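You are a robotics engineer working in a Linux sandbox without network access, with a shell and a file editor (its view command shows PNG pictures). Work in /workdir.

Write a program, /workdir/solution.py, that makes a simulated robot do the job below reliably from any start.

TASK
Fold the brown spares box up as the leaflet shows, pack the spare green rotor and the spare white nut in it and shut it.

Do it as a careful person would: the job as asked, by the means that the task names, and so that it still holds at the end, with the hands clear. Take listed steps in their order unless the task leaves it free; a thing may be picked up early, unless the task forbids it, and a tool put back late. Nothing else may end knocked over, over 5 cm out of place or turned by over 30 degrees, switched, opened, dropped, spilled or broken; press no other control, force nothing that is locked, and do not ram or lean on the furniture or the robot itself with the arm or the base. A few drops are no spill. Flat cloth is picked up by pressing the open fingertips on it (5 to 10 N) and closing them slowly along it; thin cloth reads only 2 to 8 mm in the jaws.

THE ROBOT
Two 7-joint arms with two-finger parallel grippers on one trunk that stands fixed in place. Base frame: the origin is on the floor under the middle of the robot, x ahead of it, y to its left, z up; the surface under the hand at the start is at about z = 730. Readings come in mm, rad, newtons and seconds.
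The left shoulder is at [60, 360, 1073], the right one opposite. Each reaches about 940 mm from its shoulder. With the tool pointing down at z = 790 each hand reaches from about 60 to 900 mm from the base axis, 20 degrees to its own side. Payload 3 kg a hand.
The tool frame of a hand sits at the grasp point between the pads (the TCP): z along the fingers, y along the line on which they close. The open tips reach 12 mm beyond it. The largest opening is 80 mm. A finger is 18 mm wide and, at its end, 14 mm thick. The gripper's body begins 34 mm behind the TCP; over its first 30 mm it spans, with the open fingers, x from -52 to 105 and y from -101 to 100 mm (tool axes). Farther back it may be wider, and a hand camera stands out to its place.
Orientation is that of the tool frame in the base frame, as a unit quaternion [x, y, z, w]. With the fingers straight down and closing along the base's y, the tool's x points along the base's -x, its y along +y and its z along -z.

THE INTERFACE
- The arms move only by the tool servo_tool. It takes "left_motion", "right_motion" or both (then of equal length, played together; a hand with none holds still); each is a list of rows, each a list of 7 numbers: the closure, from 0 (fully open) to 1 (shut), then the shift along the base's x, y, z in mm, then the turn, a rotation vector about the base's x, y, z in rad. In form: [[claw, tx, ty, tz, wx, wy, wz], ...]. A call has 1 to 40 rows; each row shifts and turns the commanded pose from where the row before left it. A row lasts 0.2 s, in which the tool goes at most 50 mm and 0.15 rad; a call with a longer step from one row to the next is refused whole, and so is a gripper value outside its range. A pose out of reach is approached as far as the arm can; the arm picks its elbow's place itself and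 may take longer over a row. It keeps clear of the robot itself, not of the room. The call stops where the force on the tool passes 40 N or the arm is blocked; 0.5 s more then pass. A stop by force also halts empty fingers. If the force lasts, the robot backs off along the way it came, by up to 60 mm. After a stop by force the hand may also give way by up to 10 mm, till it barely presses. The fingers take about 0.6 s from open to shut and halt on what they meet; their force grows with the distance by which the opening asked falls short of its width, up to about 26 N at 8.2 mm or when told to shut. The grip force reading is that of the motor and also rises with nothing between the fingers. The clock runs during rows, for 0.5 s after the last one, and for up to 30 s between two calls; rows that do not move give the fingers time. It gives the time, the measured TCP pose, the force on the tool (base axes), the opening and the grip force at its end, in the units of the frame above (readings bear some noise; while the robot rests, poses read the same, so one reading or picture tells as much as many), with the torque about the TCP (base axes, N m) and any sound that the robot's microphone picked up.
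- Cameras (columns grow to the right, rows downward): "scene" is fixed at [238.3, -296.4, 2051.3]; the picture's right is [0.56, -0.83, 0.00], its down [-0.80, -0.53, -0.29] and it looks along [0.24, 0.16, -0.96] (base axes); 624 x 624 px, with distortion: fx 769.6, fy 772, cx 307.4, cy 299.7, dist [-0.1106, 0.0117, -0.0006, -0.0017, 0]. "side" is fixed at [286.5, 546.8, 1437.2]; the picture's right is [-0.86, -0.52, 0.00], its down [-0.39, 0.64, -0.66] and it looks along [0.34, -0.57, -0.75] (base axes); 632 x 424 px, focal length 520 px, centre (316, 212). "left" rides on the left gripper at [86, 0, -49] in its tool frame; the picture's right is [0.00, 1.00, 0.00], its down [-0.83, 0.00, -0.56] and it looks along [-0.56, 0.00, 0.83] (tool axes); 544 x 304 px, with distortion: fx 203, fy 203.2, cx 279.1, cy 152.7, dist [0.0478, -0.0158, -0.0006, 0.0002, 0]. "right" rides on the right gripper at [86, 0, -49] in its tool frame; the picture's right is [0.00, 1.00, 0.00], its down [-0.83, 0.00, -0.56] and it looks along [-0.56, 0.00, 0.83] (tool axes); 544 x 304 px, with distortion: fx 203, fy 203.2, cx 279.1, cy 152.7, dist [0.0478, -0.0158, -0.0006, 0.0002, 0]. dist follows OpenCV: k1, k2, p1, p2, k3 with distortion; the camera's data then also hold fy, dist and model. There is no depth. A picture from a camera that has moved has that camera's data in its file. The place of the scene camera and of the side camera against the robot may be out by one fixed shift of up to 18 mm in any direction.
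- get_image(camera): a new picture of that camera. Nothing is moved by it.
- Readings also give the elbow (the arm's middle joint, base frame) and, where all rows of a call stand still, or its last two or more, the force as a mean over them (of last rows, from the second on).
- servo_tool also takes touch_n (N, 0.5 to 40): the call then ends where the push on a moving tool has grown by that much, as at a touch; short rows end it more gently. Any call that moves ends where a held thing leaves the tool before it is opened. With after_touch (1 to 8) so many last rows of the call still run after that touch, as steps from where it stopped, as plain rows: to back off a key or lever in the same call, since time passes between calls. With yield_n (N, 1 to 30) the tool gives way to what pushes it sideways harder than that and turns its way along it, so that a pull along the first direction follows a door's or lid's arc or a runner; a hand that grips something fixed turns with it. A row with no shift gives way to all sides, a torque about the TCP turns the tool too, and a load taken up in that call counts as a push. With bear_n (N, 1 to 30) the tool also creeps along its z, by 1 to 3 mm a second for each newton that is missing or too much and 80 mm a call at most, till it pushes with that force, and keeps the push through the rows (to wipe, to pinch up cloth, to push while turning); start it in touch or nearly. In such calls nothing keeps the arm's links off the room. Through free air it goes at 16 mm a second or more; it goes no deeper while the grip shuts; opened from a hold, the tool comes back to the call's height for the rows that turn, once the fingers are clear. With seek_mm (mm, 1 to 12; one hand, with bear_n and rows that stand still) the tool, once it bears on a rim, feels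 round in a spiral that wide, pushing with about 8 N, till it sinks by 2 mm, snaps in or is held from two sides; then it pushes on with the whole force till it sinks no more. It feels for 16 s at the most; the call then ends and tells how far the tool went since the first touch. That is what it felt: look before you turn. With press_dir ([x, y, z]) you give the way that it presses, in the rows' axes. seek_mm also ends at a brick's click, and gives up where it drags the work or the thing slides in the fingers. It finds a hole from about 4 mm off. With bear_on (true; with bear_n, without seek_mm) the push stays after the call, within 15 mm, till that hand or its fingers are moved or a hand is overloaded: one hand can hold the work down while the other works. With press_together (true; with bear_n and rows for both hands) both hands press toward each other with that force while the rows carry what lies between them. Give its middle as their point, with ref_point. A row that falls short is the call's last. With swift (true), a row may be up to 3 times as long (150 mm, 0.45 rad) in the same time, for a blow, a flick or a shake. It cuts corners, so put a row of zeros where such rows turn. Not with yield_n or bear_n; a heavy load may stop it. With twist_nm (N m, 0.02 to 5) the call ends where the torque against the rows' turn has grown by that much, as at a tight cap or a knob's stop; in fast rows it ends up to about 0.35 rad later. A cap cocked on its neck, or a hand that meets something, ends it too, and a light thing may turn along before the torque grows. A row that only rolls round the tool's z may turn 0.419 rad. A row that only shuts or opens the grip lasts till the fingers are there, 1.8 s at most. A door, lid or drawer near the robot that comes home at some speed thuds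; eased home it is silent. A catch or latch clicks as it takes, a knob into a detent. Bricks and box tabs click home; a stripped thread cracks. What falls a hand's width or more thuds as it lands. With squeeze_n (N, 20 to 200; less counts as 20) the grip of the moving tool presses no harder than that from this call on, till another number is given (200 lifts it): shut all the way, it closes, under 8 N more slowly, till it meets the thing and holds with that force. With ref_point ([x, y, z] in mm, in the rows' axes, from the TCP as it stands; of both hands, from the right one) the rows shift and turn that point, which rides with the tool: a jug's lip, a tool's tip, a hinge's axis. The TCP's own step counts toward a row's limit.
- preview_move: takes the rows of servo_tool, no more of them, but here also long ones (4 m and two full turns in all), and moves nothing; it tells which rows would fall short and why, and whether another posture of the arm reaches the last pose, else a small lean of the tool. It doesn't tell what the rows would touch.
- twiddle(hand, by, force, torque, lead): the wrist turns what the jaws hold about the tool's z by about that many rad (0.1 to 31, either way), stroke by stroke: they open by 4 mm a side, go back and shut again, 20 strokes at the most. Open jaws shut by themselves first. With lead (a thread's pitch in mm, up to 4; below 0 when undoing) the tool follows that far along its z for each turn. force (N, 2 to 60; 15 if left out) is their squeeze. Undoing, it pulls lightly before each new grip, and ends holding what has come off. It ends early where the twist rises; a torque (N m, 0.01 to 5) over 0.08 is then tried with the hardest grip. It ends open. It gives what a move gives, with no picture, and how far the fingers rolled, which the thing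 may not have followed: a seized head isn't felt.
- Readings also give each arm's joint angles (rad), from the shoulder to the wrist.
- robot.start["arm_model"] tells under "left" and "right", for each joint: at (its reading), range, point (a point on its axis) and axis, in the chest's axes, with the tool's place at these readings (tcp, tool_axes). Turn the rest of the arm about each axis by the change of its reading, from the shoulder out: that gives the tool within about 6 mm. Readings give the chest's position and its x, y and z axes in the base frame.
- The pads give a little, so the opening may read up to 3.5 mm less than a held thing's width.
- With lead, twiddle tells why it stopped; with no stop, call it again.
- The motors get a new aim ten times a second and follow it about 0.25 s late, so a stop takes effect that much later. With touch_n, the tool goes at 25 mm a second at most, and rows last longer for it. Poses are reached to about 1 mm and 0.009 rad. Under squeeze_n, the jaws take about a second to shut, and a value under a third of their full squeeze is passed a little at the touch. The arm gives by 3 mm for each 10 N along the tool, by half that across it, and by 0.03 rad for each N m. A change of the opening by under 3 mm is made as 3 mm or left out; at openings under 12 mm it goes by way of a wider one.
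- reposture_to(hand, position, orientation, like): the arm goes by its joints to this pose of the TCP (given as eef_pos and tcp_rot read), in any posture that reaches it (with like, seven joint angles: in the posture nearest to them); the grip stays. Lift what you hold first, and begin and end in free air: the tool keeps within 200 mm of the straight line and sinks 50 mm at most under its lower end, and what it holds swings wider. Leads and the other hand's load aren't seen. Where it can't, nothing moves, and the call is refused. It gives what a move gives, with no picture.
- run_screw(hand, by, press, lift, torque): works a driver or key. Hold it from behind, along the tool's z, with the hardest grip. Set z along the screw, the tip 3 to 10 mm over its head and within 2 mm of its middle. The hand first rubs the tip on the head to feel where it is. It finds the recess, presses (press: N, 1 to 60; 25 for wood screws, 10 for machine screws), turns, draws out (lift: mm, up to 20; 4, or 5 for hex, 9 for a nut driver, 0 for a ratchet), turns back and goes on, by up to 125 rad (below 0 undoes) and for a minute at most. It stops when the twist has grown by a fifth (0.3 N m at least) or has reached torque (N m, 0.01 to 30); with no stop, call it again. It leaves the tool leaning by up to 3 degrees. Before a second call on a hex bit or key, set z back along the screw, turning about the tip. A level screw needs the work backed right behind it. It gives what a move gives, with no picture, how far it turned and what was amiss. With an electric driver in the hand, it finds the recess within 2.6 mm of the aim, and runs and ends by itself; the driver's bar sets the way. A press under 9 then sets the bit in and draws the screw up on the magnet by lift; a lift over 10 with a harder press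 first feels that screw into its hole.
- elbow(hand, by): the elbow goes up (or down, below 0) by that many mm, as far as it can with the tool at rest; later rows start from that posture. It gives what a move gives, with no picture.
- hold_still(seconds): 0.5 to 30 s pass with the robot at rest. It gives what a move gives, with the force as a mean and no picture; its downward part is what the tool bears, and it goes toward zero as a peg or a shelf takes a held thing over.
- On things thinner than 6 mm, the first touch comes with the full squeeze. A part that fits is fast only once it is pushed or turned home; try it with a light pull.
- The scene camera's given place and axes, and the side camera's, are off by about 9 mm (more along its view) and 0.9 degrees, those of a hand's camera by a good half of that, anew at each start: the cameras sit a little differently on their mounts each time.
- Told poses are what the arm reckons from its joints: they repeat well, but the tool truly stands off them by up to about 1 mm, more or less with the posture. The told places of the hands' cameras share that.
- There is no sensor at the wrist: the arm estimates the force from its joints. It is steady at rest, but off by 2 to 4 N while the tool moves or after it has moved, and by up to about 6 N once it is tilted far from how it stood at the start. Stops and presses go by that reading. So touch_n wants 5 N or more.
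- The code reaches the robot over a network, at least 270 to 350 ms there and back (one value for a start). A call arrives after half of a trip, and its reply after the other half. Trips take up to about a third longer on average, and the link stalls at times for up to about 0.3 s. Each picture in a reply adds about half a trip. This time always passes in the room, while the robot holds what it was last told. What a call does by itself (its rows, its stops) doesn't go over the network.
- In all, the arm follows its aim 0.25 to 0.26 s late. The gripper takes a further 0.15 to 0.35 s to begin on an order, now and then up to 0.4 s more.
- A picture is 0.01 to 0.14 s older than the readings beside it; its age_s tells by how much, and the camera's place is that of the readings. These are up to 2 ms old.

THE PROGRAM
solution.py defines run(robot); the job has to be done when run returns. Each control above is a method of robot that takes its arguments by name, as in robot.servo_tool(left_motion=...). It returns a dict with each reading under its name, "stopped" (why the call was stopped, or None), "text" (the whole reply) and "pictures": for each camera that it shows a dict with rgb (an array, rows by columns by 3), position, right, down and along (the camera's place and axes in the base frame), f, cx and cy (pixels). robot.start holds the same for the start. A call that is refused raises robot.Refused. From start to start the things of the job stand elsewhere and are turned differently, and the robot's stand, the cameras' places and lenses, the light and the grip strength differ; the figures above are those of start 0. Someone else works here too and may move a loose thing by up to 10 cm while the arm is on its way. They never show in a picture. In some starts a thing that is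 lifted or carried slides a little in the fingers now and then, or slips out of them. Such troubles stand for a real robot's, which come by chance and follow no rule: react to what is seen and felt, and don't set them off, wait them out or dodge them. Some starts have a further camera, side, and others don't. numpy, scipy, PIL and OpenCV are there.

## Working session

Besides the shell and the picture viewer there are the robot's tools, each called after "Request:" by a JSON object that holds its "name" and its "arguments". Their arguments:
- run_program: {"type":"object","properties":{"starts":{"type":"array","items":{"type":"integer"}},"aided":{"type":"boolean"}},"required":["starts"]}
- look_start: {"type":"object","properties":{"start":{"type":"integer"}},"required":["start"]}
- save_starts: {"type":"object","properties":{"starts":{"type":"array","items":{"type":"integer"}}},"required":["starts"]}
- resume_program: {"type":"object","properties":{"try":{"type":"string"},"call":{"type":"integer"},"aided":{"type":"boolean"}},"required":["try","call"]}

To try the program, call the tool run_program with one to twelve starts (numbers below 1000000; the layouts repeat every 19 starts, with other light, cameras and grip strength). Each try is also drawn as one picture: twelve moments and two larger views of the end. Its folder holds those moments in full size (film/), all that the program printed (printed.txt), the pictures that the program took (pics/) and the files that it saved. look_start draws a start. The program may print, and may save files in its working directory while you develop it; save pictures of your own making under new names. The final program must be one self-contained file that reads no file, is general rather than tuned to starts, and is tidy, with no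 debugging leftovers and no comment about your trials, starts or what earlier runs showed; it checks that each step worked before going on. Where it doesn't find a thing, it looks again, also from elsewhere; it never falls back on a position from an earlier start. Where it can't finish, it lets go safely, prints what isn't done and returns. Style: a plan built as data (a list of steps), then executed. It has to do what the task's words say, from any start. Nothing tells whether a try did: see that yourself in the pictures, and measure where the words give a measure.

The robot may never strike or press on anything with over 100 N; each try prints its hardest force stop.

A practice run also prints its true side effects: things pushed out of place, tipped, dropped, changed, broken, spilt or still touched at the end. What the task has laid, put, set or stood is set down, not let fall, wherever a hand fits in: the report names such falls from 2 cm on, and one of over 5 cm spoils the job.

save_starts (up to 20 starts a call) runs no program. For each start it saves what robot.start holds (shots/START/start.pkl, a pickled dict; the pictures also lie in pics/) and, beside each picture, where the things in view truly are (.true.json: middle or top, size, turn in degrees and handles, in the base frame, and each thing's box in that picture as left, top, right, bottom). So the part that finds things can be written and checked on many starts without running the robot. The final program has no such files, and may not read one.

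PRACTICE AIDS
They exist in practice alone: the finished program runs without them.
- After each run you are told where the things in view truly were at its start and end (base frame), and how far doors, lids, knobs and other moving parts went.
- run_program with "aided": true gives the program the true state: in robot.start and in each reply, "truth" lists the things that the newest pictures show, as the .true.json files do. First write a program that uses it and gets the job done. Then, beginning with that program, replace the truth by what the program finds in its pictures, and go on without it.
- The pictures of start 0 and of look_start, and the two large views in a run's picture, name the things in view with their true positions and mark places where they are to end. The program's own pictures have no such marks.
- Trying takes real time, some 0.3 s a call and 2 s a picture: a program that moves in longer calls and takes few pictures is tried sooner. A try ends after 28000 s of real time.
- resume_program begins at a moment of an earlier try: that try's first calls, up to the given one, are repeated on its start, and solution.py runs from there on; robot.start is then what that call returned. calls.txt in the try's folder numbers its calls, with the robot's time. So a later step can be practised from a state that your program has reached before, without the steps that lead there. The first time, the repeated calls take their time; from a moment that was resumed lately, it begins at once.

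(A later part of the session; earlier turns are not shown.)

```bash
cd /workdir; cat src/a_head.py src/b_arms.py
```

```text
"""Fold the brown spares box, pack the rotor and the nut in it and shut it.

One hand pins the card while the other lifts a panel and bends it well past its place, so that it springs back
to about where it belongs. After every step both hand cameras look at the box, and a hinged model of the blank
is fitted to its outline: that gives the pose for the next step and tells whether the last one worked.

Box frame (mm): origin on the table under the middle of the base, u away from the robot, v toward the lid, z up.
Angles are in degrees; a panel that lies flat with its parent is at 0.
"""
import re
from collections import namedtuple
from contextlib import suppress
from functools import partial

import cv2
import numpy as np
from scipy.optimize import least_squares
from scipy.spatial.transform import Rotation

HANDS = ('left', 'right')
OUTWARD = {'left': 1, 'right': -1}
FAR, NEAR = 1, -1
END = {FAR: 'far', NEAR: 'near'}
TABLE_Z = 730.0
TIP, TIP_HALF_WIDTH, FINGER = 11.7, 9.0, 14.0
CARD = 3.0


class Trouble(Exception):
    """A step can't go on as planned."""


def sin(degrees):
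    return np.sin(np.radians(degrees))


def cos(degrees):
    return np.cos(np.radians(degrees))


def turn(axis, degrees):
    return Rotation.from_euler(axis, degrees, degrees=True)


def between(corners, parts):
    """The corners of a path with each leg cut into so many parts, without the first corner."""
    return [point for a, b in zip(corners, corners[1:]) for point in np.linspace(a, b, parts + 1)[1:]]


# ---------------------------------------------------------------------------------------------- the blank

Panel = namedtuple('Panel', 'parent hinge outward outline')


def blank_panels():
    """The die cut, parents before their children."""
    def strip(half, start, end):
        return [(-half, start), (half, start), (half, end), (-half, end)]

    panels = {
        'base': Panel(None, (0, 0), (1, 0), strip(96.5, -89, 89)),
        'front wall': Panel('base', (0, -89), (0, -1), strip(97.5, -89, -137)),
        'wall top': Panel('front wall', (0, -137), (0, -1), strip(96, -137, -144)),
        'inner wall': Panel('wall top', (0, -144), (0, -1), strip(94, -144, -191)),
        'back wall': Panel('base', (0, 89), (0, 1), strip(97, 89, 137)),
        'lid': Panel('back wall', (0, 137), (0, 1), strip(92, 137, 305.6)),
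        'flap': Panel('lid', (0, 305.6), (0, 1), [(-88, 305.6), (88, 305.6), (76, 346), (-76, 346)]),
    }
    for s, end in END.items():
        for name, parent, hinge, outward, outline in (
                ('side', 'base', (96.5, 0), (s, 0), [(96.5, -86), (145, -86), (145, 86), (96.5, 86)]),
                ('front ear', f'{end} side', (120, -86), (0, -1),
                 [(99.5, -86), (99.5, -146.5), (132, -146.5), (143, -127), (143, -86)]),
                ('back ear', f'{end} side', (120, 86), (0, 1), [(99.5, 86), (143, 86), (143, 141.5), (99.5, 141.5)]),
                ('wing', 'lid', (92, 220), (s, 0),
                 [(92, 143), (108, 151), (124, 168), (133, 188), (133, 283), (92, 298)])):
            panels[f'{end} {name}'] = Panel(parent, (s * hinge[0], hinge[1]), outward, [(s * u, v) for u, v in outline])
    return panels


def covers(panel, points):
    """Which of these points of the flat blank lie on the panel."""
    corners = np.array(panel.outline, float)
    sides, offsets = np.roll(corners, -1, 0) - corners, points[:, None, :2] - corners
    hands = np.sign(sides[:, 0] * offsets[..., 1] - sides[:, 1] * offsets[..., 0])
    return np.abs(hands.sum(1)) == len(corners)


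def blank_rim(spacing=9):
    """Points round each panel: the panel's number, the place, the way along and out, and the fold it lies on, if any."""
    rim = []
    for number, (name, panel) in enumerate(PANELS.items()):
        corners = np.array([(u, v, 0) for u, v in panel.outline], float)
        for start, stop in zip(corners, np.roll(corners, -1, 0)):
            length = np.linalg.norm(stop - start)
            along, count = (stop - start) / length, int(length / spacing)
            out = np.cross(along, (0, 0, 1))
            out *= np.sign(out @ (start - corners.mean(0)))
            for share in (np.arange(count) + 0.5) / max(count, 1):
                point = start + share * (stop - start)
                beyond = [other for other in PANELS.values() if covers(other, (point + out)[None])[0]]
                if not any(other.parent == name for other in beyond):
                    rim.append((number, point, along, out, bool(beyond)))
    return Rim(*map(np.array, zip(*rim)))


Rim = namedtuple('Rim', 'panel point along out crease')
PANELS = blank_panels()
HINGES = [name for name in PANELS if name != 'base']
RIM = blank_rim()


class Box:
    """Where the box stands and how far each panel is folded."""

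    def __init__(self, x, y, yaw, angles=None):
        self.x, self.y, self.yaw = x, y, yaw
        self.angles = {**dict.fromkeys(HINGES, 0.0), **(angles or {})}

    @property
    def origin(self):
        return np.array([self.x, self.y, TABLE_Z])

    def to_base(self, points):
        return self.origin + turn('z', self.yaw).apply(points)

    def from_base(self, points):
        return turn('z', -self.yaw).apply(np.asarray(points) - self.origin)

    def carry(self, pose):
        """A hand's pose in the box frame, told in the base frame."""
        return pose._replace(position=self.to_base(pose.position), rotation=turn('z', self.yaw) * pose.rotation)

    def moved(self, dx, dy, dyaw):
        return Box(self.x + dx, self.y + dy, self.yaw + dyaw, self.angles)

    def folded(self, angles):
        return Box(self.x, self.y, self.yaw, {**self.angles, **angles})

    def frames(self):
        """For each panel, the turn and the shift that take its points on the flat blank to the base frame."""
        axes = [np.radians(self.angles[name]) * np.array([PANELS[name].outward[1], -PANELS[name].outward[0], 0])
                for name in HINGES]
        frames = {'base': (turn('z', self.yaw).as_matrix(), self.origin + (0, 0, CARD / 2))}
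        for name, fold in zip(HINGES, Rotation.from_rotvec(axes).as_matrix()):
            (spin, shift), hinge = frames[PANELS[name].parent], np.array([*PANELS[name].hinge, 0])
            frames[name] = spin @ fold, shift + spin @ (hinge - fold @ hinge)
        return [np.array(part) for part in zip(*frames.values())]

    def place(self, points, eye=None):
        """Where points of the flat blank, one for each of the rim's, are now; with an eye, on the face that it sees."""
        spins, shifts = (part[RIM.panel] for part in self.frames())
        placed = np.einsum('nij,nj->ni', spins, points) + shifts
        if eye is not None:
            placed += CARD / 2 * spins[..., 2] * np.sign(np.sum(spins[..., 2] * (eye - placed), 1))[:, None]
        return placed

    def shows(self, eye):
        """How much each point of the rim counts as an edge for this eye: none if hidden, half if its panel is edge-on."""
        points = self.place(RIM.point)
        shown = 1.0 * (~RIM.crease | (np.array([0, *self.angles.values()])[RIM.panel] > 45))
        for number, (panel, spin, shift) in enumerate(zip(PANELS.values(), *self.frames())):
            source, targets = (eye - shift) @ spin, (points - shift) @ spin
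            behind = np.flatnonzero(targets[:, 2] * np.sign(source[2]) < -2.5)
            share = source[2] / (source[2] - targets[behind, 2:])
            shown[behind[covers(panel, source + share * (targets[behind] - source))]] = 0
            shown[RIM.panel == number] *= np.clip(abs(source[2]) / 40, 0.5, 1)
        return shown


def front_chain(wall, top, inner, along):
    """(v, z) on the outer face of the inner wall, so far along it, for these three folds."""
    point, heading = np.array([-89, CARD / 2]), 0
    for fold, length in ((wall, 48), (top, 7), (inner, along)):
        heading += fold
        point = point + length * np.array([-cos(heading), sin(heading)])
    return point - CARD / 2 * np.array([sin(heading), cos(heading)])


def lid_chain(wall, lid, along, off=0.0):
    """(v, z) so far along the lid and so far off its middle plane to the outside."""
    heading = wall + lid
    return np.array([89 + 48 * cos(wall) + along * cos(heading) + off * sin(heading),
                     CARD / 2 + 48 * sin(wall) + along * sin(heading) - off * cos(heading)])


# ----------------------------------------------------------------------------------------------- the arms

Pose = namedtuple('Pose', 'position rotation opening')


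def tool(yaw=0, lean=0):
    """Fingers down. At yaw 0 the camera is toward the robot; a lean swings the tips toward +v."""
    return turn('x', lean) * turn('z', yaw) * turn('y', 180)


def own(hand, lean=0):
    """Jaws along u, with the camera, and the lean if any, to the hand's own side."""
    return tool(-90 * OUTWARD[hand], -OUTWARD[hand] * lean)


def tip(point, rotation, opening=0.0, at=(0, 0), depth=TIP):
    """The pose that puts a place on the finger tips (x and y in the tool frame) at this point."""
    return Pose(np.array(point, float) - rotation.apply([*at, depth]), rotation, opening)


def nose(rotation, heading, opening=0.0):
    """The place on the finger tips that comes first along a level heading."""
    x, y, _ = rotation.inv().apply([*heading, 0])
    return (np.sign(x) * TIP_HALF_WIDTH, 0) if abs(x) > abs(y) else (0, np.sign(y) * (FINGER + opening / 2))


def posture(start, hand, pose, elbow_out):
    """Joint angles that reach a pose with the elbow swung outward, but no farther from the middle than given."""
    model = {key: np.array(value, float) for key, value in start['arm_model'][hand].items()
             if key in ('at', 'range', 'point', 'axis', 'tcp', 'tool_axes')}
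    easy = np.radians(EASY_JOINTS[hand])
    axes = model['axis'] / np.linalg.norm(model['axis'], axis=1, keepdims=True)

    def misfit(joints):
        spin, shift = np.eye(3), np.array(start['chest position'], float)
        for index, joint in enumerate(Rotation.from_rotvec(axes * (joints - model['at'])[:, None]).as_matrix()):
            point = model['point'][index]
            shift, spin = shift + spin @ (point - joint @ point), spin @ joint
            if index == 3:
                rise = -OUTWARD[hand] * (spin @ axes[3])[2]
                excess = max(0, OUTWARD[hand] * (shift + spin @ point)[1] - elbow_out)
        twist = pose.rotation.inv() * Rotation.from_matrix(spin @ model['tool_axes'].T)
        return [*(shift + spin @ model['tcp'] - pose.position), *(300 * twist.as_rotvec()),
                30 * (rise - sin(SPLAY)), excess, *(3 * (joints - easy)[[0, 2]])]
    low, high = model['range'].T.copy()
    low[2] = -0.4
    guesses = [[*easy[:6], roll] for roll in (-1, 1.5)]
    return min((least_squares(misfit, guess, bounds=(low + 0.05, high - 0.05)) for guess in guesses),
               key=lambda fit: round(fit.cost)).x


EASY_JOINTS = {'left': (-60, 30, 70, 140, -45, 35, -50), 'right': (10, 22, 15, 132, -8, 32, -60)}
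SPLAY = 30
ELBOW_OUT = {'left': 520, 'right': 385}


class Arms:
    """Plays paths of poses in the base frame and keeps the newest readings."""

    def __init__(self, robot):
        self.robot = robot
        self.reading = robot.start
        self.aim = {hand: self.pose(hand) for hand in HANDS}
        self.clicks = 0

    def pose(self, hand):
        return Pose(np.array(self.reading[f'{hand}_eef_pos'], float),
                    Rotation.from_quat(self.reading[f'{hand}_tcp_rot']), self.opening(hand))

    def opening(self, hand):
        return float(np.clip(self.reading[f'{hand}_gripper_width'], 0, 80))

    def holds(self, hand):
        return self.opening(hand) > self.aim[hand].opening + 1.5

    def force(self, hand):
        return np.array(self.reading[f'{hand}_force'], float)

    def play(self, paths, step=45.0, swing=0.13, restarts=2, **options):
        """Move along the paths (of equal length) in rows of at most so many mm and rad."""
        stations = self.stations(paths, step, swing)
        while stations:
            batch = stations[:40]
            rows = {f'{hand}_motion': self.rows(self.aim[hand], [s[hand] for s in batch]) for hand in paths}
            self.take(self.robot.servo_tool(**rows, **options))
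            stopped = self.reading['stopped']
            if stopped:
                row = re.search(r'row (\d+)', stopped)
                reached = min(int(row.group(1)), len(batch)) - 1 if row else len(batch) - 1
                self.aim.update(batch[reached])
                self.recover(paths, restarts, 'squeeze_n' not in options if 'left the tool' in stopped else step <= 12)
                rest = {hand: [station[hand] for station in stations[reached:]] for hand in paths}
                return self.play(rest, step, swing, restarts - 1, **options)
            self.aim.update(batch[-1])
            if 'out of reach' in self.reading['text']:
                self.settle(paths)
                raise Trouble('a pose is out of reach')
            stations = stations[40:]

    def touch(self, hand, depth):
        """Sink slowly by at most so many mm; tells whether the hand met something."""
        self.take(self.robot.servo_tool(**{f'{hand}_motion': [[1 - self.aim[hand].opening / 80, 0, 0, -2, 0, 0, 0]]
                                           * round(depth / 2)}, touch_n=6))
        self.settle(HANDS)
        return bool(self.reading['stopped'])

    def settle(self, hands):
        for hand in hands:
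            self.aim[hand] = self.pose(hand)._replace(opening=self.aim[hand].opening)

    def recover(self, moving, restarts, harmless=False):
        """A stop eases both hands: press the holding one down again if the move is worth another try."""
        stopped = self.reading['stopped']
        held = {hand: [self.aim[hand]] for hand in HANDS if hand not in moving}
        self.settle(HANDS)
        if not restarts or not (harmless or any(f'({hand} hand)' in stopped for hand in held)):
            raise Trouble(stopped)
        if held:
            self.play(held, step=4, restarts=0)

    def stations(self, paths, step, swing):
        """Cut the paths into rows; each station holds the poses at the end of one row."""
        stations, last = [], {hand: self.aim[hand] for hand in paths}
        for poses in zip(*paths.values()):
            goal = dict(zip(paths, poses))
            legs = {hand: self.leg(last[hand], goal[hand]) for hand in paths}
            parts = max(max(np.linalg.norm(shift) / step, np.linalg.norm(spin) / swing) for shift, spin in legs.values())
            parts = max(1, int(np.ceil(parts - 1e-6)))
            for share in np.arange(1, parts + 1) / parts:
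                stations.append({hand: Pose(last[hand].position + share * shift,
                                            Rotation.from_rotvec(share * spin) * last[hand].rotation, goal[hand].opening)
                                 for hand, (shift, spin) in legs.items()})
            last = goal
        return stations

    @staticmethod
    def leg(start, goal):
        return goal.position - start.position, (goal.rotation * start.rotation.inv()).as_rotvec()

    def rows(self, start, poses):
        return [[float(1 - goal.opening / 80), *map(float, np.concatenate(self.leg(last, goal)))]
                for last, goal in zip([start] + poses, poses)]

    def take(self, reading):
        self.reading = reading
        self.clicks += ''.join(re.findall(r'heard:.*', reading['text'])).count('click')

    def fly(self, hand, pose, tuck=0, restarts=2):
        """Go through free air, if possible by the joints, which keeps the elbows off each other and off the walls."""
        pose = pose._replace(opening=self.aim[hand].opening)
        joints = posture(self.robot.start, hand, pose, ELBOW_OUT[hand] - tuck)
        try:
            self.take(self.robot.reposture_to(hand=hand, position=pose.position.tolist(),
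                                              orientation=pose.rotation.as_quat().tolist(), like=joints.tolist()))
        except self.robot.Refused:
            return self.play({hand: [pose]})
        if self.reading['stopped']:
            self.recover([hand], restarts)
            return self.fly(hand, pose, tuck, restarts - 1)
        self.aim[hand] = pose

    def picture(self, camera):
        return self.robot.get_image(camera=camera)['pictures'][camera]
```

```bash
cd /workdir; cat src/c_vision.py
```

```text
# ----------------------------------------------------------------------------------------------- the eyes

class View:
    """A hand camera's picture. Colours are log ratios against the card's own, so that light and cast drop out."""

    def __init__(self, picture, mount, card_colour=(0, 0)):
        self.picture, self.mount = picture, mount
        self.axes = np.array([picture['right'], picture['down'], picture['along']], float)
        red, self.shade, blue = cv2.split(np.log(cv2.GaussianBlur(picture['rgb'].astype('f4'), (0, 0), 0.8) + 2))
        self.red, self.yellow = (cv2.GaussianBlur(ratio, (0, 0), 1.0) - float(card)
                                 for ratio, card in zip((red - self.shade, self.shade - blue), card_colour))
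        rows, columns = np.indices(red.shape)
        fingers = (rows > picture['cy'] + 0.2 * picture['f']) & (abs(columns - picture['cx']) > 0.3 * picture['f'])
        self.clear = (~fingers).astype('f4')
        self.brown = ((self.red > -0.06) & (self.yellow < 0.5)).astype('f4')
        self.card = self.brown * (self.yellow > -0.08) * np.clip(1.3 - (self.red - 0.53 * self.yellow) / 0.07, 0, 1)
        self.evidence = (2 * self.card - 1) * self.clear

    @property
    def eye(self):
        return self.picture['position'] + self.mount[:3] @ self.axes

    def project(self, points, mount=None):
        mount = self.mount if mount is None else mount
        local = ((points - self.picture['position']) @ self.axes.T - mount[:3]) @ cv2.Rodrigues(np.radians(mount[3:]))[0]
        x, y = (np.clip(local[..., axis] / np.maximum(local[..., 2], 1), -1.5, 1.5) for axis in (0, 1))
        k1, k2, p1, p2, k3 = self.picture.get('dist', np.zeros(5))
        r2 = x * x + y * y
        swell = 1 + r2 * (k1 + r2 * (k2 + r2 * k3))
        x, y = x * swell + 2 * p1 * x * y + p2 * (r2 + 2 * x * x), y * swell + 2 * p2 * x * y + p1 * (r2 + 2 * y * y)
        return np.stack([self.picture['cx'] + self.picture['f'] * x,
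                         self.picture['cy'] + self.picture.get('fy', self.picture['f']) * y], -1)

    @staticmethod
    def read(image, pixels):
        """The image's values at a table of pixels, and 0 outside it."""
        return cv2.remap(image, pixels.astype('f4'), None, cv2.INTER_LINEAR)

    def edges(self, box, reach):
        """The box's rim in the picture, with the strength of the picture's edge at each pixel across it."""
        pixels, ahead, outside = (self.project(box.place(RIM.point + step, self.eye)) for step in (0, RIM.along, RIM.out))
        normals = (ahead - pixels) @ [[0, 1], [-1, 0]]
        lengths = np.linalg.norm(normals, axis=1) + 1e-9
        normals *= (np.sign(np.sum(normals * (outside - pixels), 1)) / lengths)[:, None]
        across = pixels[:, None] + normals[:, None] * np.arange(-reach - 1, reach + 2)[:, None]
        shade, card = self.read(self.shade, across), self.read(self.card, across)
        strength = abs(shade[:, 2:] - shade[:, :-2]) / 0.3 + np.maximum(0, card[:, :-2] - card[:, 2:])
        seen = box.shows(self.eye) * (self.read(self.clear, across).min(1) > 0.99)
        return Edges(pixels, normals, seen * lengths, strength)

    def card_covered(self, box):
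        """The pixels of card that the box covers, less those of anything else."""
        covered = np.zeros(self.card.shape, 'u1')
        for panel, spin, shift in zip(PANELS.values(), *box.frames()):
            corners = self.project(np.array(panel.outline) @ spin[:, :2].T + shift)
            cv2.fillPoly(covered, [np.round(8 * corners).astype('i4')], 1, shift=3)
        return float(self.evidence[covered > 0].sum())


Edges = namedtuple('Edges', 'pixels normals weights strength')


def table_grid(xs, ys, z=TABLE_Z):
    return np.stack(np.meshgrid(xs, ys, [z], indexing='ij'), -1)[:, :, 0]


def card_colour(views):
    """The commonest warm colour in the middle of the table: card is far more even than wood."""
    grid = table_grid(np.arange(420, 660, 4), np.arange(-120, 300, 4))
    red, yellow, clear = np.concatenate(
        [[view.read(image, view.project(grid)).ravel() for image in (view.red, view.yellow, view.clear)] for view in views], 1)
    middles = np.arange(0, 0.6, 0.005)
    counts = np.histogram2d(red, yellow, 2 * [np.append(middles, 0.6) - 0.0025], weights=clear)[0]
    peak = np.unravel_index(cv2.GaussianBlur(counts, (0, 0), 1.5).argmax(), counts.shape)
    return middles[list(peak)]


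def match_area(views, box):
    """Shift and turn the box, in ever finer steps, till its panels cover most card and least of all else."""
    evidence = [cv2.GaussianBlur(view.evidence, (0, 0), 2) for view in views]
    for step, count in ((16, 10), (6, 3)):
        steps, best = step * np.arange(-count, count + 1), []
        shifts = table_grid(steps, steps, 0).reshape(-1, 1, 3)
        for yaw in steps / 4:
            points = box.moved(0, 0, yaw).place(RIM.point - 6 * RIM.out)[::3] + shifts
            scores = sum(view.read(image, view.project(points)).sum(1) for view, image in zip(views, evidence))
            best.append((scores.max(), *shifts[scores.argmax(), 0, :2], yaw))
        box = box.moved(*max(best)[1:])
    for move in 2 * ((3, 0, 0), (0, 3, 0), (0, 0, 0.7)):
        box = max((box.moved(*count * np.array(move)) for count in range(-10, 11)),
                  key=lambda trial: sum(view.card_covered(trial) for view in views))
    return box


def match_edges(views, box, reaches, mounts=()):
    """Draw the box's rim onto the nearest edges; the camera mounts given are corrected along with it."""
    def trial(view, change):
        for index, mount in enumerate(mounts):
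            if mount is view.mount:
                return mount + change[3 + 6 * index:9 + 6 * index]
        return view.mount

    def misfit(change):
        moved = box.moved(*change[:3])
        gaps = [weights * np.sum((view.project(moved.place(RIM.point, view.eye), trial(view, change)) - found) * normals, 1)
                for view, (found, normals, weights) in zip(views, matches)]
        priors = [(mount + change[3 + 6 * index:9 + 6 * index]) / MOUNT_SPREAD for index, mount in enumerate(mounts)]
        return np.concatenate([np.arctan(np.concatenate(gaps)), *priors])

    for reach in reaches:
        matches, offsets = [], np.arange(-reach, reach + 1)
        for view in views:
            pixels, normals, weights, strength = view.edges(box, reach)
            liking = (strength * (1 - 0.5 * (offsets / reach) ** 2) + 1e-6) ** 8
            near = liking * (abs(offsets - offsets[liking.argmax(1), None]) <= 1)
            found = pixels + normals * (near @ offsets / near.sum(1))[:, None]
            matches.append((found, normals, np.sqrt(weights) * np.clip(strength.max(1) - 0.2, 0, 1) * 2 / reach))
        change = least_squares(misfit, np.zeros(3 + 6 * len(mounts)), max_nfev=6).x
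        box = box.moved(*change[:3])
        for index, mount in enumerate(mounts):
            mount += change[3 + 6 * index:9 + 6 * index]
    return box


MOUNT_SPREAD = np.array([3, 3, 7, 0.35, 0.35, 0.35])


def support(views, box):
    """How well the box explains the pictures: its rim lies on edges and its panels on card."""
    total = 0
    for view in views:
        edges = view.edges(box, 1)
        total += edges.weights @ (np.minimum((edges.strength * (0.7, 1, 0.7)).max(1), 1) - 0.4) + AREA * view.card_covered(box)
    return total


AREA = 0.015


def match_folds(views, box, names, turns):
    """Try these turns on each fold in turn; a panel is also turned with the next one kept in its heading."""
    moves = [{name: 1} for name in names] + [{PANELS[name].parent: 1, name: -1} for name in names
                                             if PANELS[name].parent in names and PANELS[name].outward == PANELS[PANELS[name].parent].outward]
    for move in moves:
        trials = [(box.folded({name: box.angles[name] + sign * by for name, sign in move.items()}), abs(by)) for by in turns]
        box = max((trial for trial in trials if all(-14 < trial[0].angles[name] < 125 for name in move)),
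                  key=lambda trial: support(views, trial[0]) - 0.01 * trial[1])[0]
    return box


def fit_box(views, box, expected):
    """Fit the box from its folds as they were and as they should be now, and take the better fit."""
    fits = []
    for guess in (box, box.folded(expected))[:1 + bool(expected)]:
        guess = match_edges(views, match_area(views, guess), (8, 4))
        for turns in (range(-120, 121, 5), range(-24, 25, 4), range(-4, 5)):
            guess = match_edges(views, match_folds(views, guess, expected, turns), (3,))
        fits.append(guess)
    return max(fits, key=lambda fit: support(views, fit))


def fit_quality(views, box):
    """The share of the rim that lies on an edge, or 0 if little of it is in view."""
    edges = [view.edges(box, 2) for view in views]
    weights, strength = (np.concatenate(part) for part in zip(*[(edge.weights, edge.strength.max(1)) for edge in edges]))
    return weights @ (strength > 0.45) / max(weights.sum(), 60)


def ring(image, radius):
    return np.array([np.roll(image, (round(radius * cos(a)), round(radius * sin(a))), (0, 1)) for a in range(0, 360, 30)])


def rotor_likeness(view, pixels):
    """A dark hole with green all round it."""
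    green = view.read(((view.red < -0.15) & (view.yellow > 0.25)).astype('f4'), pixels)
    shade = view.read(view.shade, pixels)
    return cv2.GaussianBlur(ring(green, 10).min(0) * np.clip(np.median(ring(shade, 8), 0) - shade, 0, 1), (0, 0), 1.2) / 0.2


def nut_likeness(view, pixels):
    """A small colourless disc that is lighter than all round it."""
    plain = view.read(((abs(view.red + 0.16) < 0.12) & (view.yellow < -0.1)).astype('f4'), pixels)
    blue, clear = view.read(view.shade - view.yellow, pixels), view.read(view.clear, pixels)
    inner = ring(blue, 8)
    contrast = np.clip(inner.min(0) - ring(blue, 20), 0, 0.7).mean(0)
    alone = np.clip(5 * (inner.mean(0) - ring(cv2.dilate(blue, np.ones((9, 9))), 25).max(0)), 0, 1)
    return cv2.GaussianBlur(ring(plain, 6).mean(0) * ring(clear, 20).min(0) * np.minimum(contrast, alone), (0, 0), 2) / 0.3


def spot(view, likeness, middle, reach):
    """The likeliest place within so many mm (x, y) of the middle and at its height, if it is likely at all."""
    grid = table_grid(*[np.arange(centre - half - 30, centre + half + 30) for centre, half in zip(middle, reach)], middle[2])
    scores = likeness(view, view.project(grid))[30:-30, 30:-30]
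    return grid[30:-30, 30:-30].reshape(-1, 3)[scores.argmax()] if scores.max() > 1 else None


class Eyes:
    """The hand cameras, what has been learnt about their mounts and colours, and a map of what is in the way."""

    CELL, CORNER = 4, np.array([100, -500])

    def __init__(self, arms):
        self.arms = arms
        self.mounts, self.colours, self.depths = {}, {}, None

    def view(self, hand, picture=None):
        return View(picture or self.arms.picture(hand), self.mounts[hand], self.colours[hand])

    def calibrate(self, rounds, guess):
        """The flat blank, seen by each hand from two sides, shows how each camera sits on its mount."""
        for hand in HANDS:
            self.mounts[hand] = np.zeros(6)
            self.colours[hand] = card_colour([View(pictures[hand], self.mounts[hand]) for pictures in rounds])
        views = [self.view(hand, pictures[hand]) for pictures in rounds for hand in HANDS]
        box = match_edges(views, match_area(views, guess), (10, 6, 4, 2, 2), list(self.mounts.values()))
        self.chart(views)
        return box if min(fit_quality(views[:2], box), fit_quality(views[2:], box)) > GOOD_FIT else None

    def chart(self, views):
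        """How deep each place lies in something that is neither table nor card; below 0, how far clear of it."""
        grid = table_grid(*[corner + self.CELL * np.arange(320) for corner in self.CORNER])
        blocked = np.any([view.read(view.clear * (1 - view.brown), view.project(grid)) > 0.5 for view in views], 0)
        blocked = cv2.morphologyEx(blocked.astype('u1'), cv2.MORPH_OPEN, np.ones((3, 3)))
        inside, outside = (cv2.distanceTransform(image, cv2.DIST_L2, 3) for image in (blocked, 1 - blocked))
        self.depths = self.CELL * (inside - outside)

    def crowding(self, room, box):
        """By how many mm a step would be short of room or of reach with the box here; below 0, what it has to spare."""
        cells = np.clip(np.round((box.to_base(room.points)[:, :2] - self.CORNER) / self.CELL).astype(int), 0, 319)
        return max(self.depths[tuple(cells.T)].max(), room.nearest - box.x, box.x - 612, -35 - box.y, box.y - 120)


GOOD_FIT = 0.65
Room = namedtuple('Room', 'nearest points')


def room(nearest, *patches):
    """How near to the robot a step can be done, and the patches (u from, u to, v from, v to) it needs free."""
    return Room(nearest, np.concatenate([table_grid(np.linspace(*patch[:2], 25), np.linspace(*patch[2:], 25), 0).reshape(-1, 3)
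                                         for patch in patches]))
```

```bash
cd /workdir; sed -n 1,250p src/d_steps.py
```

```text
# ------------------------------------------------------------------------------------- moves about the box

CRUISE = 125
STIFFNESS = 2.6


class Job:
    """The arms, the eyes and what is known about the box; poses are given in the box frame."""

    def __init__(self, robot):
        self.arms = Arms(robot)
        self.eyes = Eyes(self.arms)
        self.box = self.views = None

    def go(self, hand, *poses, **options):
        self.go_both({hand: poses}, **options)

    def go_both(self, paths, **options):
        self.arms.play({hand: [self.box.carry(pose) for pose in poses] for hand, poses in paths.items()}, **options)

    def in_box_frame(self, pose):
        return Pose(self.box.from_base(pose.position), turn('z', -self.box.yaw) * pose.rotation, pose.opening)

    def aim(self, hand):
        return self.in_box_frame(self.arms.aim[hand])

    def felt(self, hand, at=(0, 0)):
        """Where a place on the finger tips is, by the arm's readings."""
        pose = self.in_box_frame(self.arms.pose(hand))
        return pose.position + pose.rotation.apply([*at, TIP])

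    def hover(self, hand, goal, cruise=CRUISE, tuck=0):
        """Go straight up and then across, to above the goal."""
        if self.aim(hand).position[2] < cruise - 1:
            self.go(hand, raised(self.aim(hand), cruise))
        self.arms.fly(hand, self.box.carry(raised(goal, cruise)), tuck)

    def reach(self, hand, goal, cruise=CRUISE, tuck=0):
        self.hover(hand, goal, cruise, tuck)
        self.go(hand, raised(goal, cruise), raised(goal, goal.position[2] + 15), goal)

    def press(self, hand, touching, force, brace=(0, 0)):
        """Aim ever deeper than a pose that about touches, till the hand bears down with this force; tells if it does."""
        idle = self.arms.force(hand)[2]
        inward = self.box.from_base([60, 360 * OUTWARD[hand], TABLE_Z + touching.position[2]]) - touching.position
        give = np.array([*np.multiply(brace, 0.25), -1]) + 0.3 * inward / np.linalg.norm(inward)
        depth, missing = 0.0, force
        while missing > 4 and depth < 16:
            depth += min(missing / STIFFNESS, 10)
            self.go(hand, touching._replace(position=touching.position + depth * give), step=3.5)
            missing = force - (self.arms.force(hand)[2] - idle)
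        return missing < force / 2

    def pin(self, hand, point, rotation, opening=80.0, at=(0, 0), force=24.0, tuck=0, brace=(0, 0)):
        """Press the finger tips on the card and leave them there, braced against the push that is to come."""
        touching = tip(point, rotation, opening, at)
        self.reach(hand, raised(touching, touching.position[2] + 8), tuck=tuck)
        if not self.press(hand, touching, force, brace) or abs(self.felt(hand, at)[2] - point[2]) > 6:
            raise Trouble('the card is not where the hand was to hold it')

    def lift_off(self, cruise):
        """Lift both hands and part them or, if one arm is in the other's way, take each by itself up and outward."""
        def above(hand, out, ahead=0):
            pose = raised(self.aim(hand), cruise)
            return pose._replace(position=pose.position + (ahead, out * OUTWARD[hand], 0))
        for hand in HANDS:
            if self.arms.holds(hand):
                with suppress(Trouble):
                    self.go(hand, self.aim(hand)._replace(opening=self.arms.opening(hand) + 14))
        try:
            self.go_both({'left': [above('left', 0), above('left', 80)], 'right': pause(above('right', 0), 2)})
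        except Trouble:
            for hand in 2 * HANDS:
                with suppress(Trouble):
                    self.go(hand, above(hand, 25, ahead=40 * (self.arms.aim[hand].position[0] < 420)))

    def stand_back(self, cruise=CRUISE):
        """Lift both hands off and take them to where their cameras see the whole box."""
        self.lift_off(cruise)
        views = {hand: tip((max(0, nearest - self.box.x), v, 180), own(hand), 80)
                 for hand, nearest, v in (('left', 510, 300), ('right', 400, -140))}
        for hand in sorted(HANDS, key=lambda h: -OUTWARD[h] * (views[h].position - self.aim(h).position)[1]):
            self.hover(hand, views[hand], cruise)
        self.go_both({hand: pause(views[hand], 2) for hand in HANDS})

    def pictures_from(self, places, shift):
        for hand, (x, y, z, yaw) in places.items():
            self.arms.fly(hand, Pose(np.array([x + shift[0], y + shift[1], z], float), tool(yaw), 80))
        return {hand: self.arms.picture(hand) for hand in HANDS}

    def survey(self):
        """Find the blank, from other places again if need be."""
        for shift in SURVEY_SHIFTS:
            self.box = self.eyes.calibrate([self.pictures_from(places, shift) for places in SURVEY], Box(530, 2 * shift[1], 0))
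            if self.box:
                return
        raise Trouble('the flat blank is nowhere to be seen')

    def look(self, expected):
        """Stand back and fit the box to what the hands see; if that fails, look from higher up."""
        for _ in range(2):
            with suppress(Trouble):
                self.stand_back()
                break
        views = [self.eyes.view(hand) for hand in HANDS]
        for shift in (*SURVEY_SHIFTS, None):
            box = fit_box(views, self.box, expected)
            if fit_quality(views, box) > GOOD_FIT:
                self.box, self.views = box, views
                return
            if shift:
                views = [self.eyes.view(*shot) for shot in self.pictures_from(SURVEY[1], shift).items()]
        raise Trouble('the box is nowhere to be seen')

    def find(self, spare):
        """Look for a spare from high up, from one place after another, and then from right above it."""
        def seen_from(place, middle, reach):
            self.arms.fly('right', Pose(np.array(place, float), picking(place), 80))
            return spot(self.eyes.view('right'), spare.likeness, (*middle[:2], TABLE_Z + spare.seen_at), reach)
        for place in SEARCH:
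            seen = seen_from(place, (520, -130), (260, 420))
            for _ in range(3):
                if seen is None:
                    break
                above = (*seen[:2], TABLE_Z + 140)
                seen = seen_from(above, seen, (110, 110))
                if seen is not None and np.hypot(*(seen - above)[:2]) < 25:
                    return seen
        raise Trouble(f'the {spare.name} is nowhere to be seen')

    def packed(self, spare):
        seen = spot(self.views[1], spare.likeness, self.box.origin + (0, 0, spare.seen_at), (110, 110))
        return seen is not None and np.all(abs(self.box.from_base(seen)[:2]) < 82)


SURVEY = [{'left': (470, 230, 950, 0), 'right': (500, -100, 950, 0)},
          {'left': (520, 320, 960, -90), 'right': (520, -150, 950, 90)}]
SURVEY_SHIFTS = ((0, 0), (50, 60), (30, -60))
SEARCH = ((510, -200, 960), (500, -380, 950), (440, -140, 930), (600, -60, 950))


def raised(pose, z):
    return pose._replace(position=np.array([*pose.position[:2], max(pose.position[2], z)]))


def pause(pose, rows=4):
    return [pose] * rows


class Edge:
    """The free edge of a panel, worked by a shut hand; places are (distance out from the crease, height)."""

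    def __init__(self, job, hand, crease, outward, length, rotation):
        self.job, self.hand, self.length, self.rotation = job, hand, length, rotation
        self.crease, self.outward = np.array(crease, float), np.array(outward, float)
        self.floor = 0.0

    def pose(self, out, z):
        return tip((*(self.crease + out * self.outward), z), self.rotation, at=nose(self.rotation, -self.outward))

    def felt(self):
        place = self.job.felt(self.hand, nose(self.rotation, -self.outward))
        return (place[:2] - self.crease) @ self.outward, place[2]

    def go(self, *places, **options):
        self.job.go(self.hand, *[self.pose(*place) for place in places], **options)

    def engage(self):
        """Feel the card's height, skim the table up to the edge and press on it."""
        length = self.length
        self.job.reach(self.hand, self.pose(length - 22, 9))
        self.go((length - 22, 0.5), step=3)
        skim = self.felt()[1] - CARD + 0.7
        self.floor = skim + 1.2
        self.go((length - 22, 9), (length + 6, 9), (length + 6, self.floor), step=10)
        for _ in range(3):
            error = self.felt()[1] - skim
            if abs(error) < 0.25:
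                break
            self.floor -= error
            self.go((length + 6, self.floor))
        for push in (3, 5, 7, 9):
            self.go((length - push, self.floor + 0.3), step=3)
            if self.felt()[0] > length - push + 1.7:
                break
        return self.felt()[0] - length

    def pry(self, top=40):
        """Lift the flat panel by the friction on its edge, so that it stays a little raised."""
        self.crease = self.crease + self.outward * self.engage()
        length = self.length
        arc = [(length - 3.6 - 2.5 * sin(a)) * np.array([cos(a), sin(a)]) + (0, self.floor) for a in np.linspace(0, top, 8)]
        self.go(*arc, step=10)
        self.go((length + 10, length * sin(top)), step=20)

    def sweep(self, lowest, stop, dig):
        """Get behind the raised panel at this height, push it over to this angle, and let it come back."""
        length, reach = self.length, self.length - 7

        def place(a):
            if a <= 85:
                return length * cos(a) + 1.5 * sin(a) - 3.5, max(lowest, length * sin(a) - 5.5)
            return reach * cos(a) - sin(a), 1.5 + reach * sin(a) - 1.5 * cos(a) - dig * max(0, -cos(a))
        self.go((length + 10, 30), (length + 8, lowest + 6), step=20)
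        self.go((length + 6, lowest), (length, lowest), *[place(a) for a in np.linspace(10, stop, int(stop / 10) + 1)], step=10)
        self.go(*[place(a) for a in np.arange(stop, 88, -15)], (15, length - 3), (15, length + 30), step=14)

    def fold(self, start, stop, dig, rotation=None):
        if start < 22:
            self.pry()
        else:
            self.job.reach(self.hand, self.pose(self.length + 10, 30))
        lowest = self.floor + 0.8 if start < 22 and not rotation else 6
        self.rotation = rotation or self.rotation
        self.sweep(lowest, stop, dig)


# ---------------------------------------------------------------------------------------------- the steps

def near_side_hands(box):
    """The hand that reaches the near side without crossing the other arm, and the other one."""
    return HANDS if box.yaw < 8 else HANDS[::-1]


def slide(job, home):
    """Take the box by a wall that stands and move it to where it lies square and has room."""
    if job.box.angles['front wall'] > 75:
        hand, grip, wide = 'right', tip((0, -85.5, 32), tool(180)), 34
    else:
        hand = near_side_hands(job.box)[0]
        grip, wide = tip((-96.5, 20 * OUTWARD[hand], 26), own(hand)), 60
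    job.reach(hand, grip._replace(opening=wide))
    job.go(hand, *pause(grip))
    if not job.arms.holds(hand):
        raise Trouble('the fingers missed the wall')
    way = [Box(*place) for place in between([(box.x, box.y, box.yaw) for box in (job.box, home)], 6)]
    job.arms.play({hand: [box.carry(grip) for box in way]}, step=15, swing=0.06)
    job.box = home
    job.go(hand, *pause(grip._replace(opening=wide)), raised(grip._replace(opening=wide), 80), step=15)


def fold_side(job, s):
    """The holder's palm must stay clear of the side that is swept over and of the one that already stands."""
    if s == NEAR:
        worker, holder = near_side_hands(job.box)
        job.pin(holder, (55, 28 * OUTWARD[holder], CARD), own(holder, 16), at=(TIP_HALF_WIDTH, 0), brace=(s, 0))
    else:
        worker = 'right'
        job.pin('left', (-76, 30, CARD), tool(), brace=(s, 0))
    edge = Edge(job, worker, (96.5 * s, 45 * OUTWARD[worker]), (s, 0), 48.5, own(worker, 12))
```

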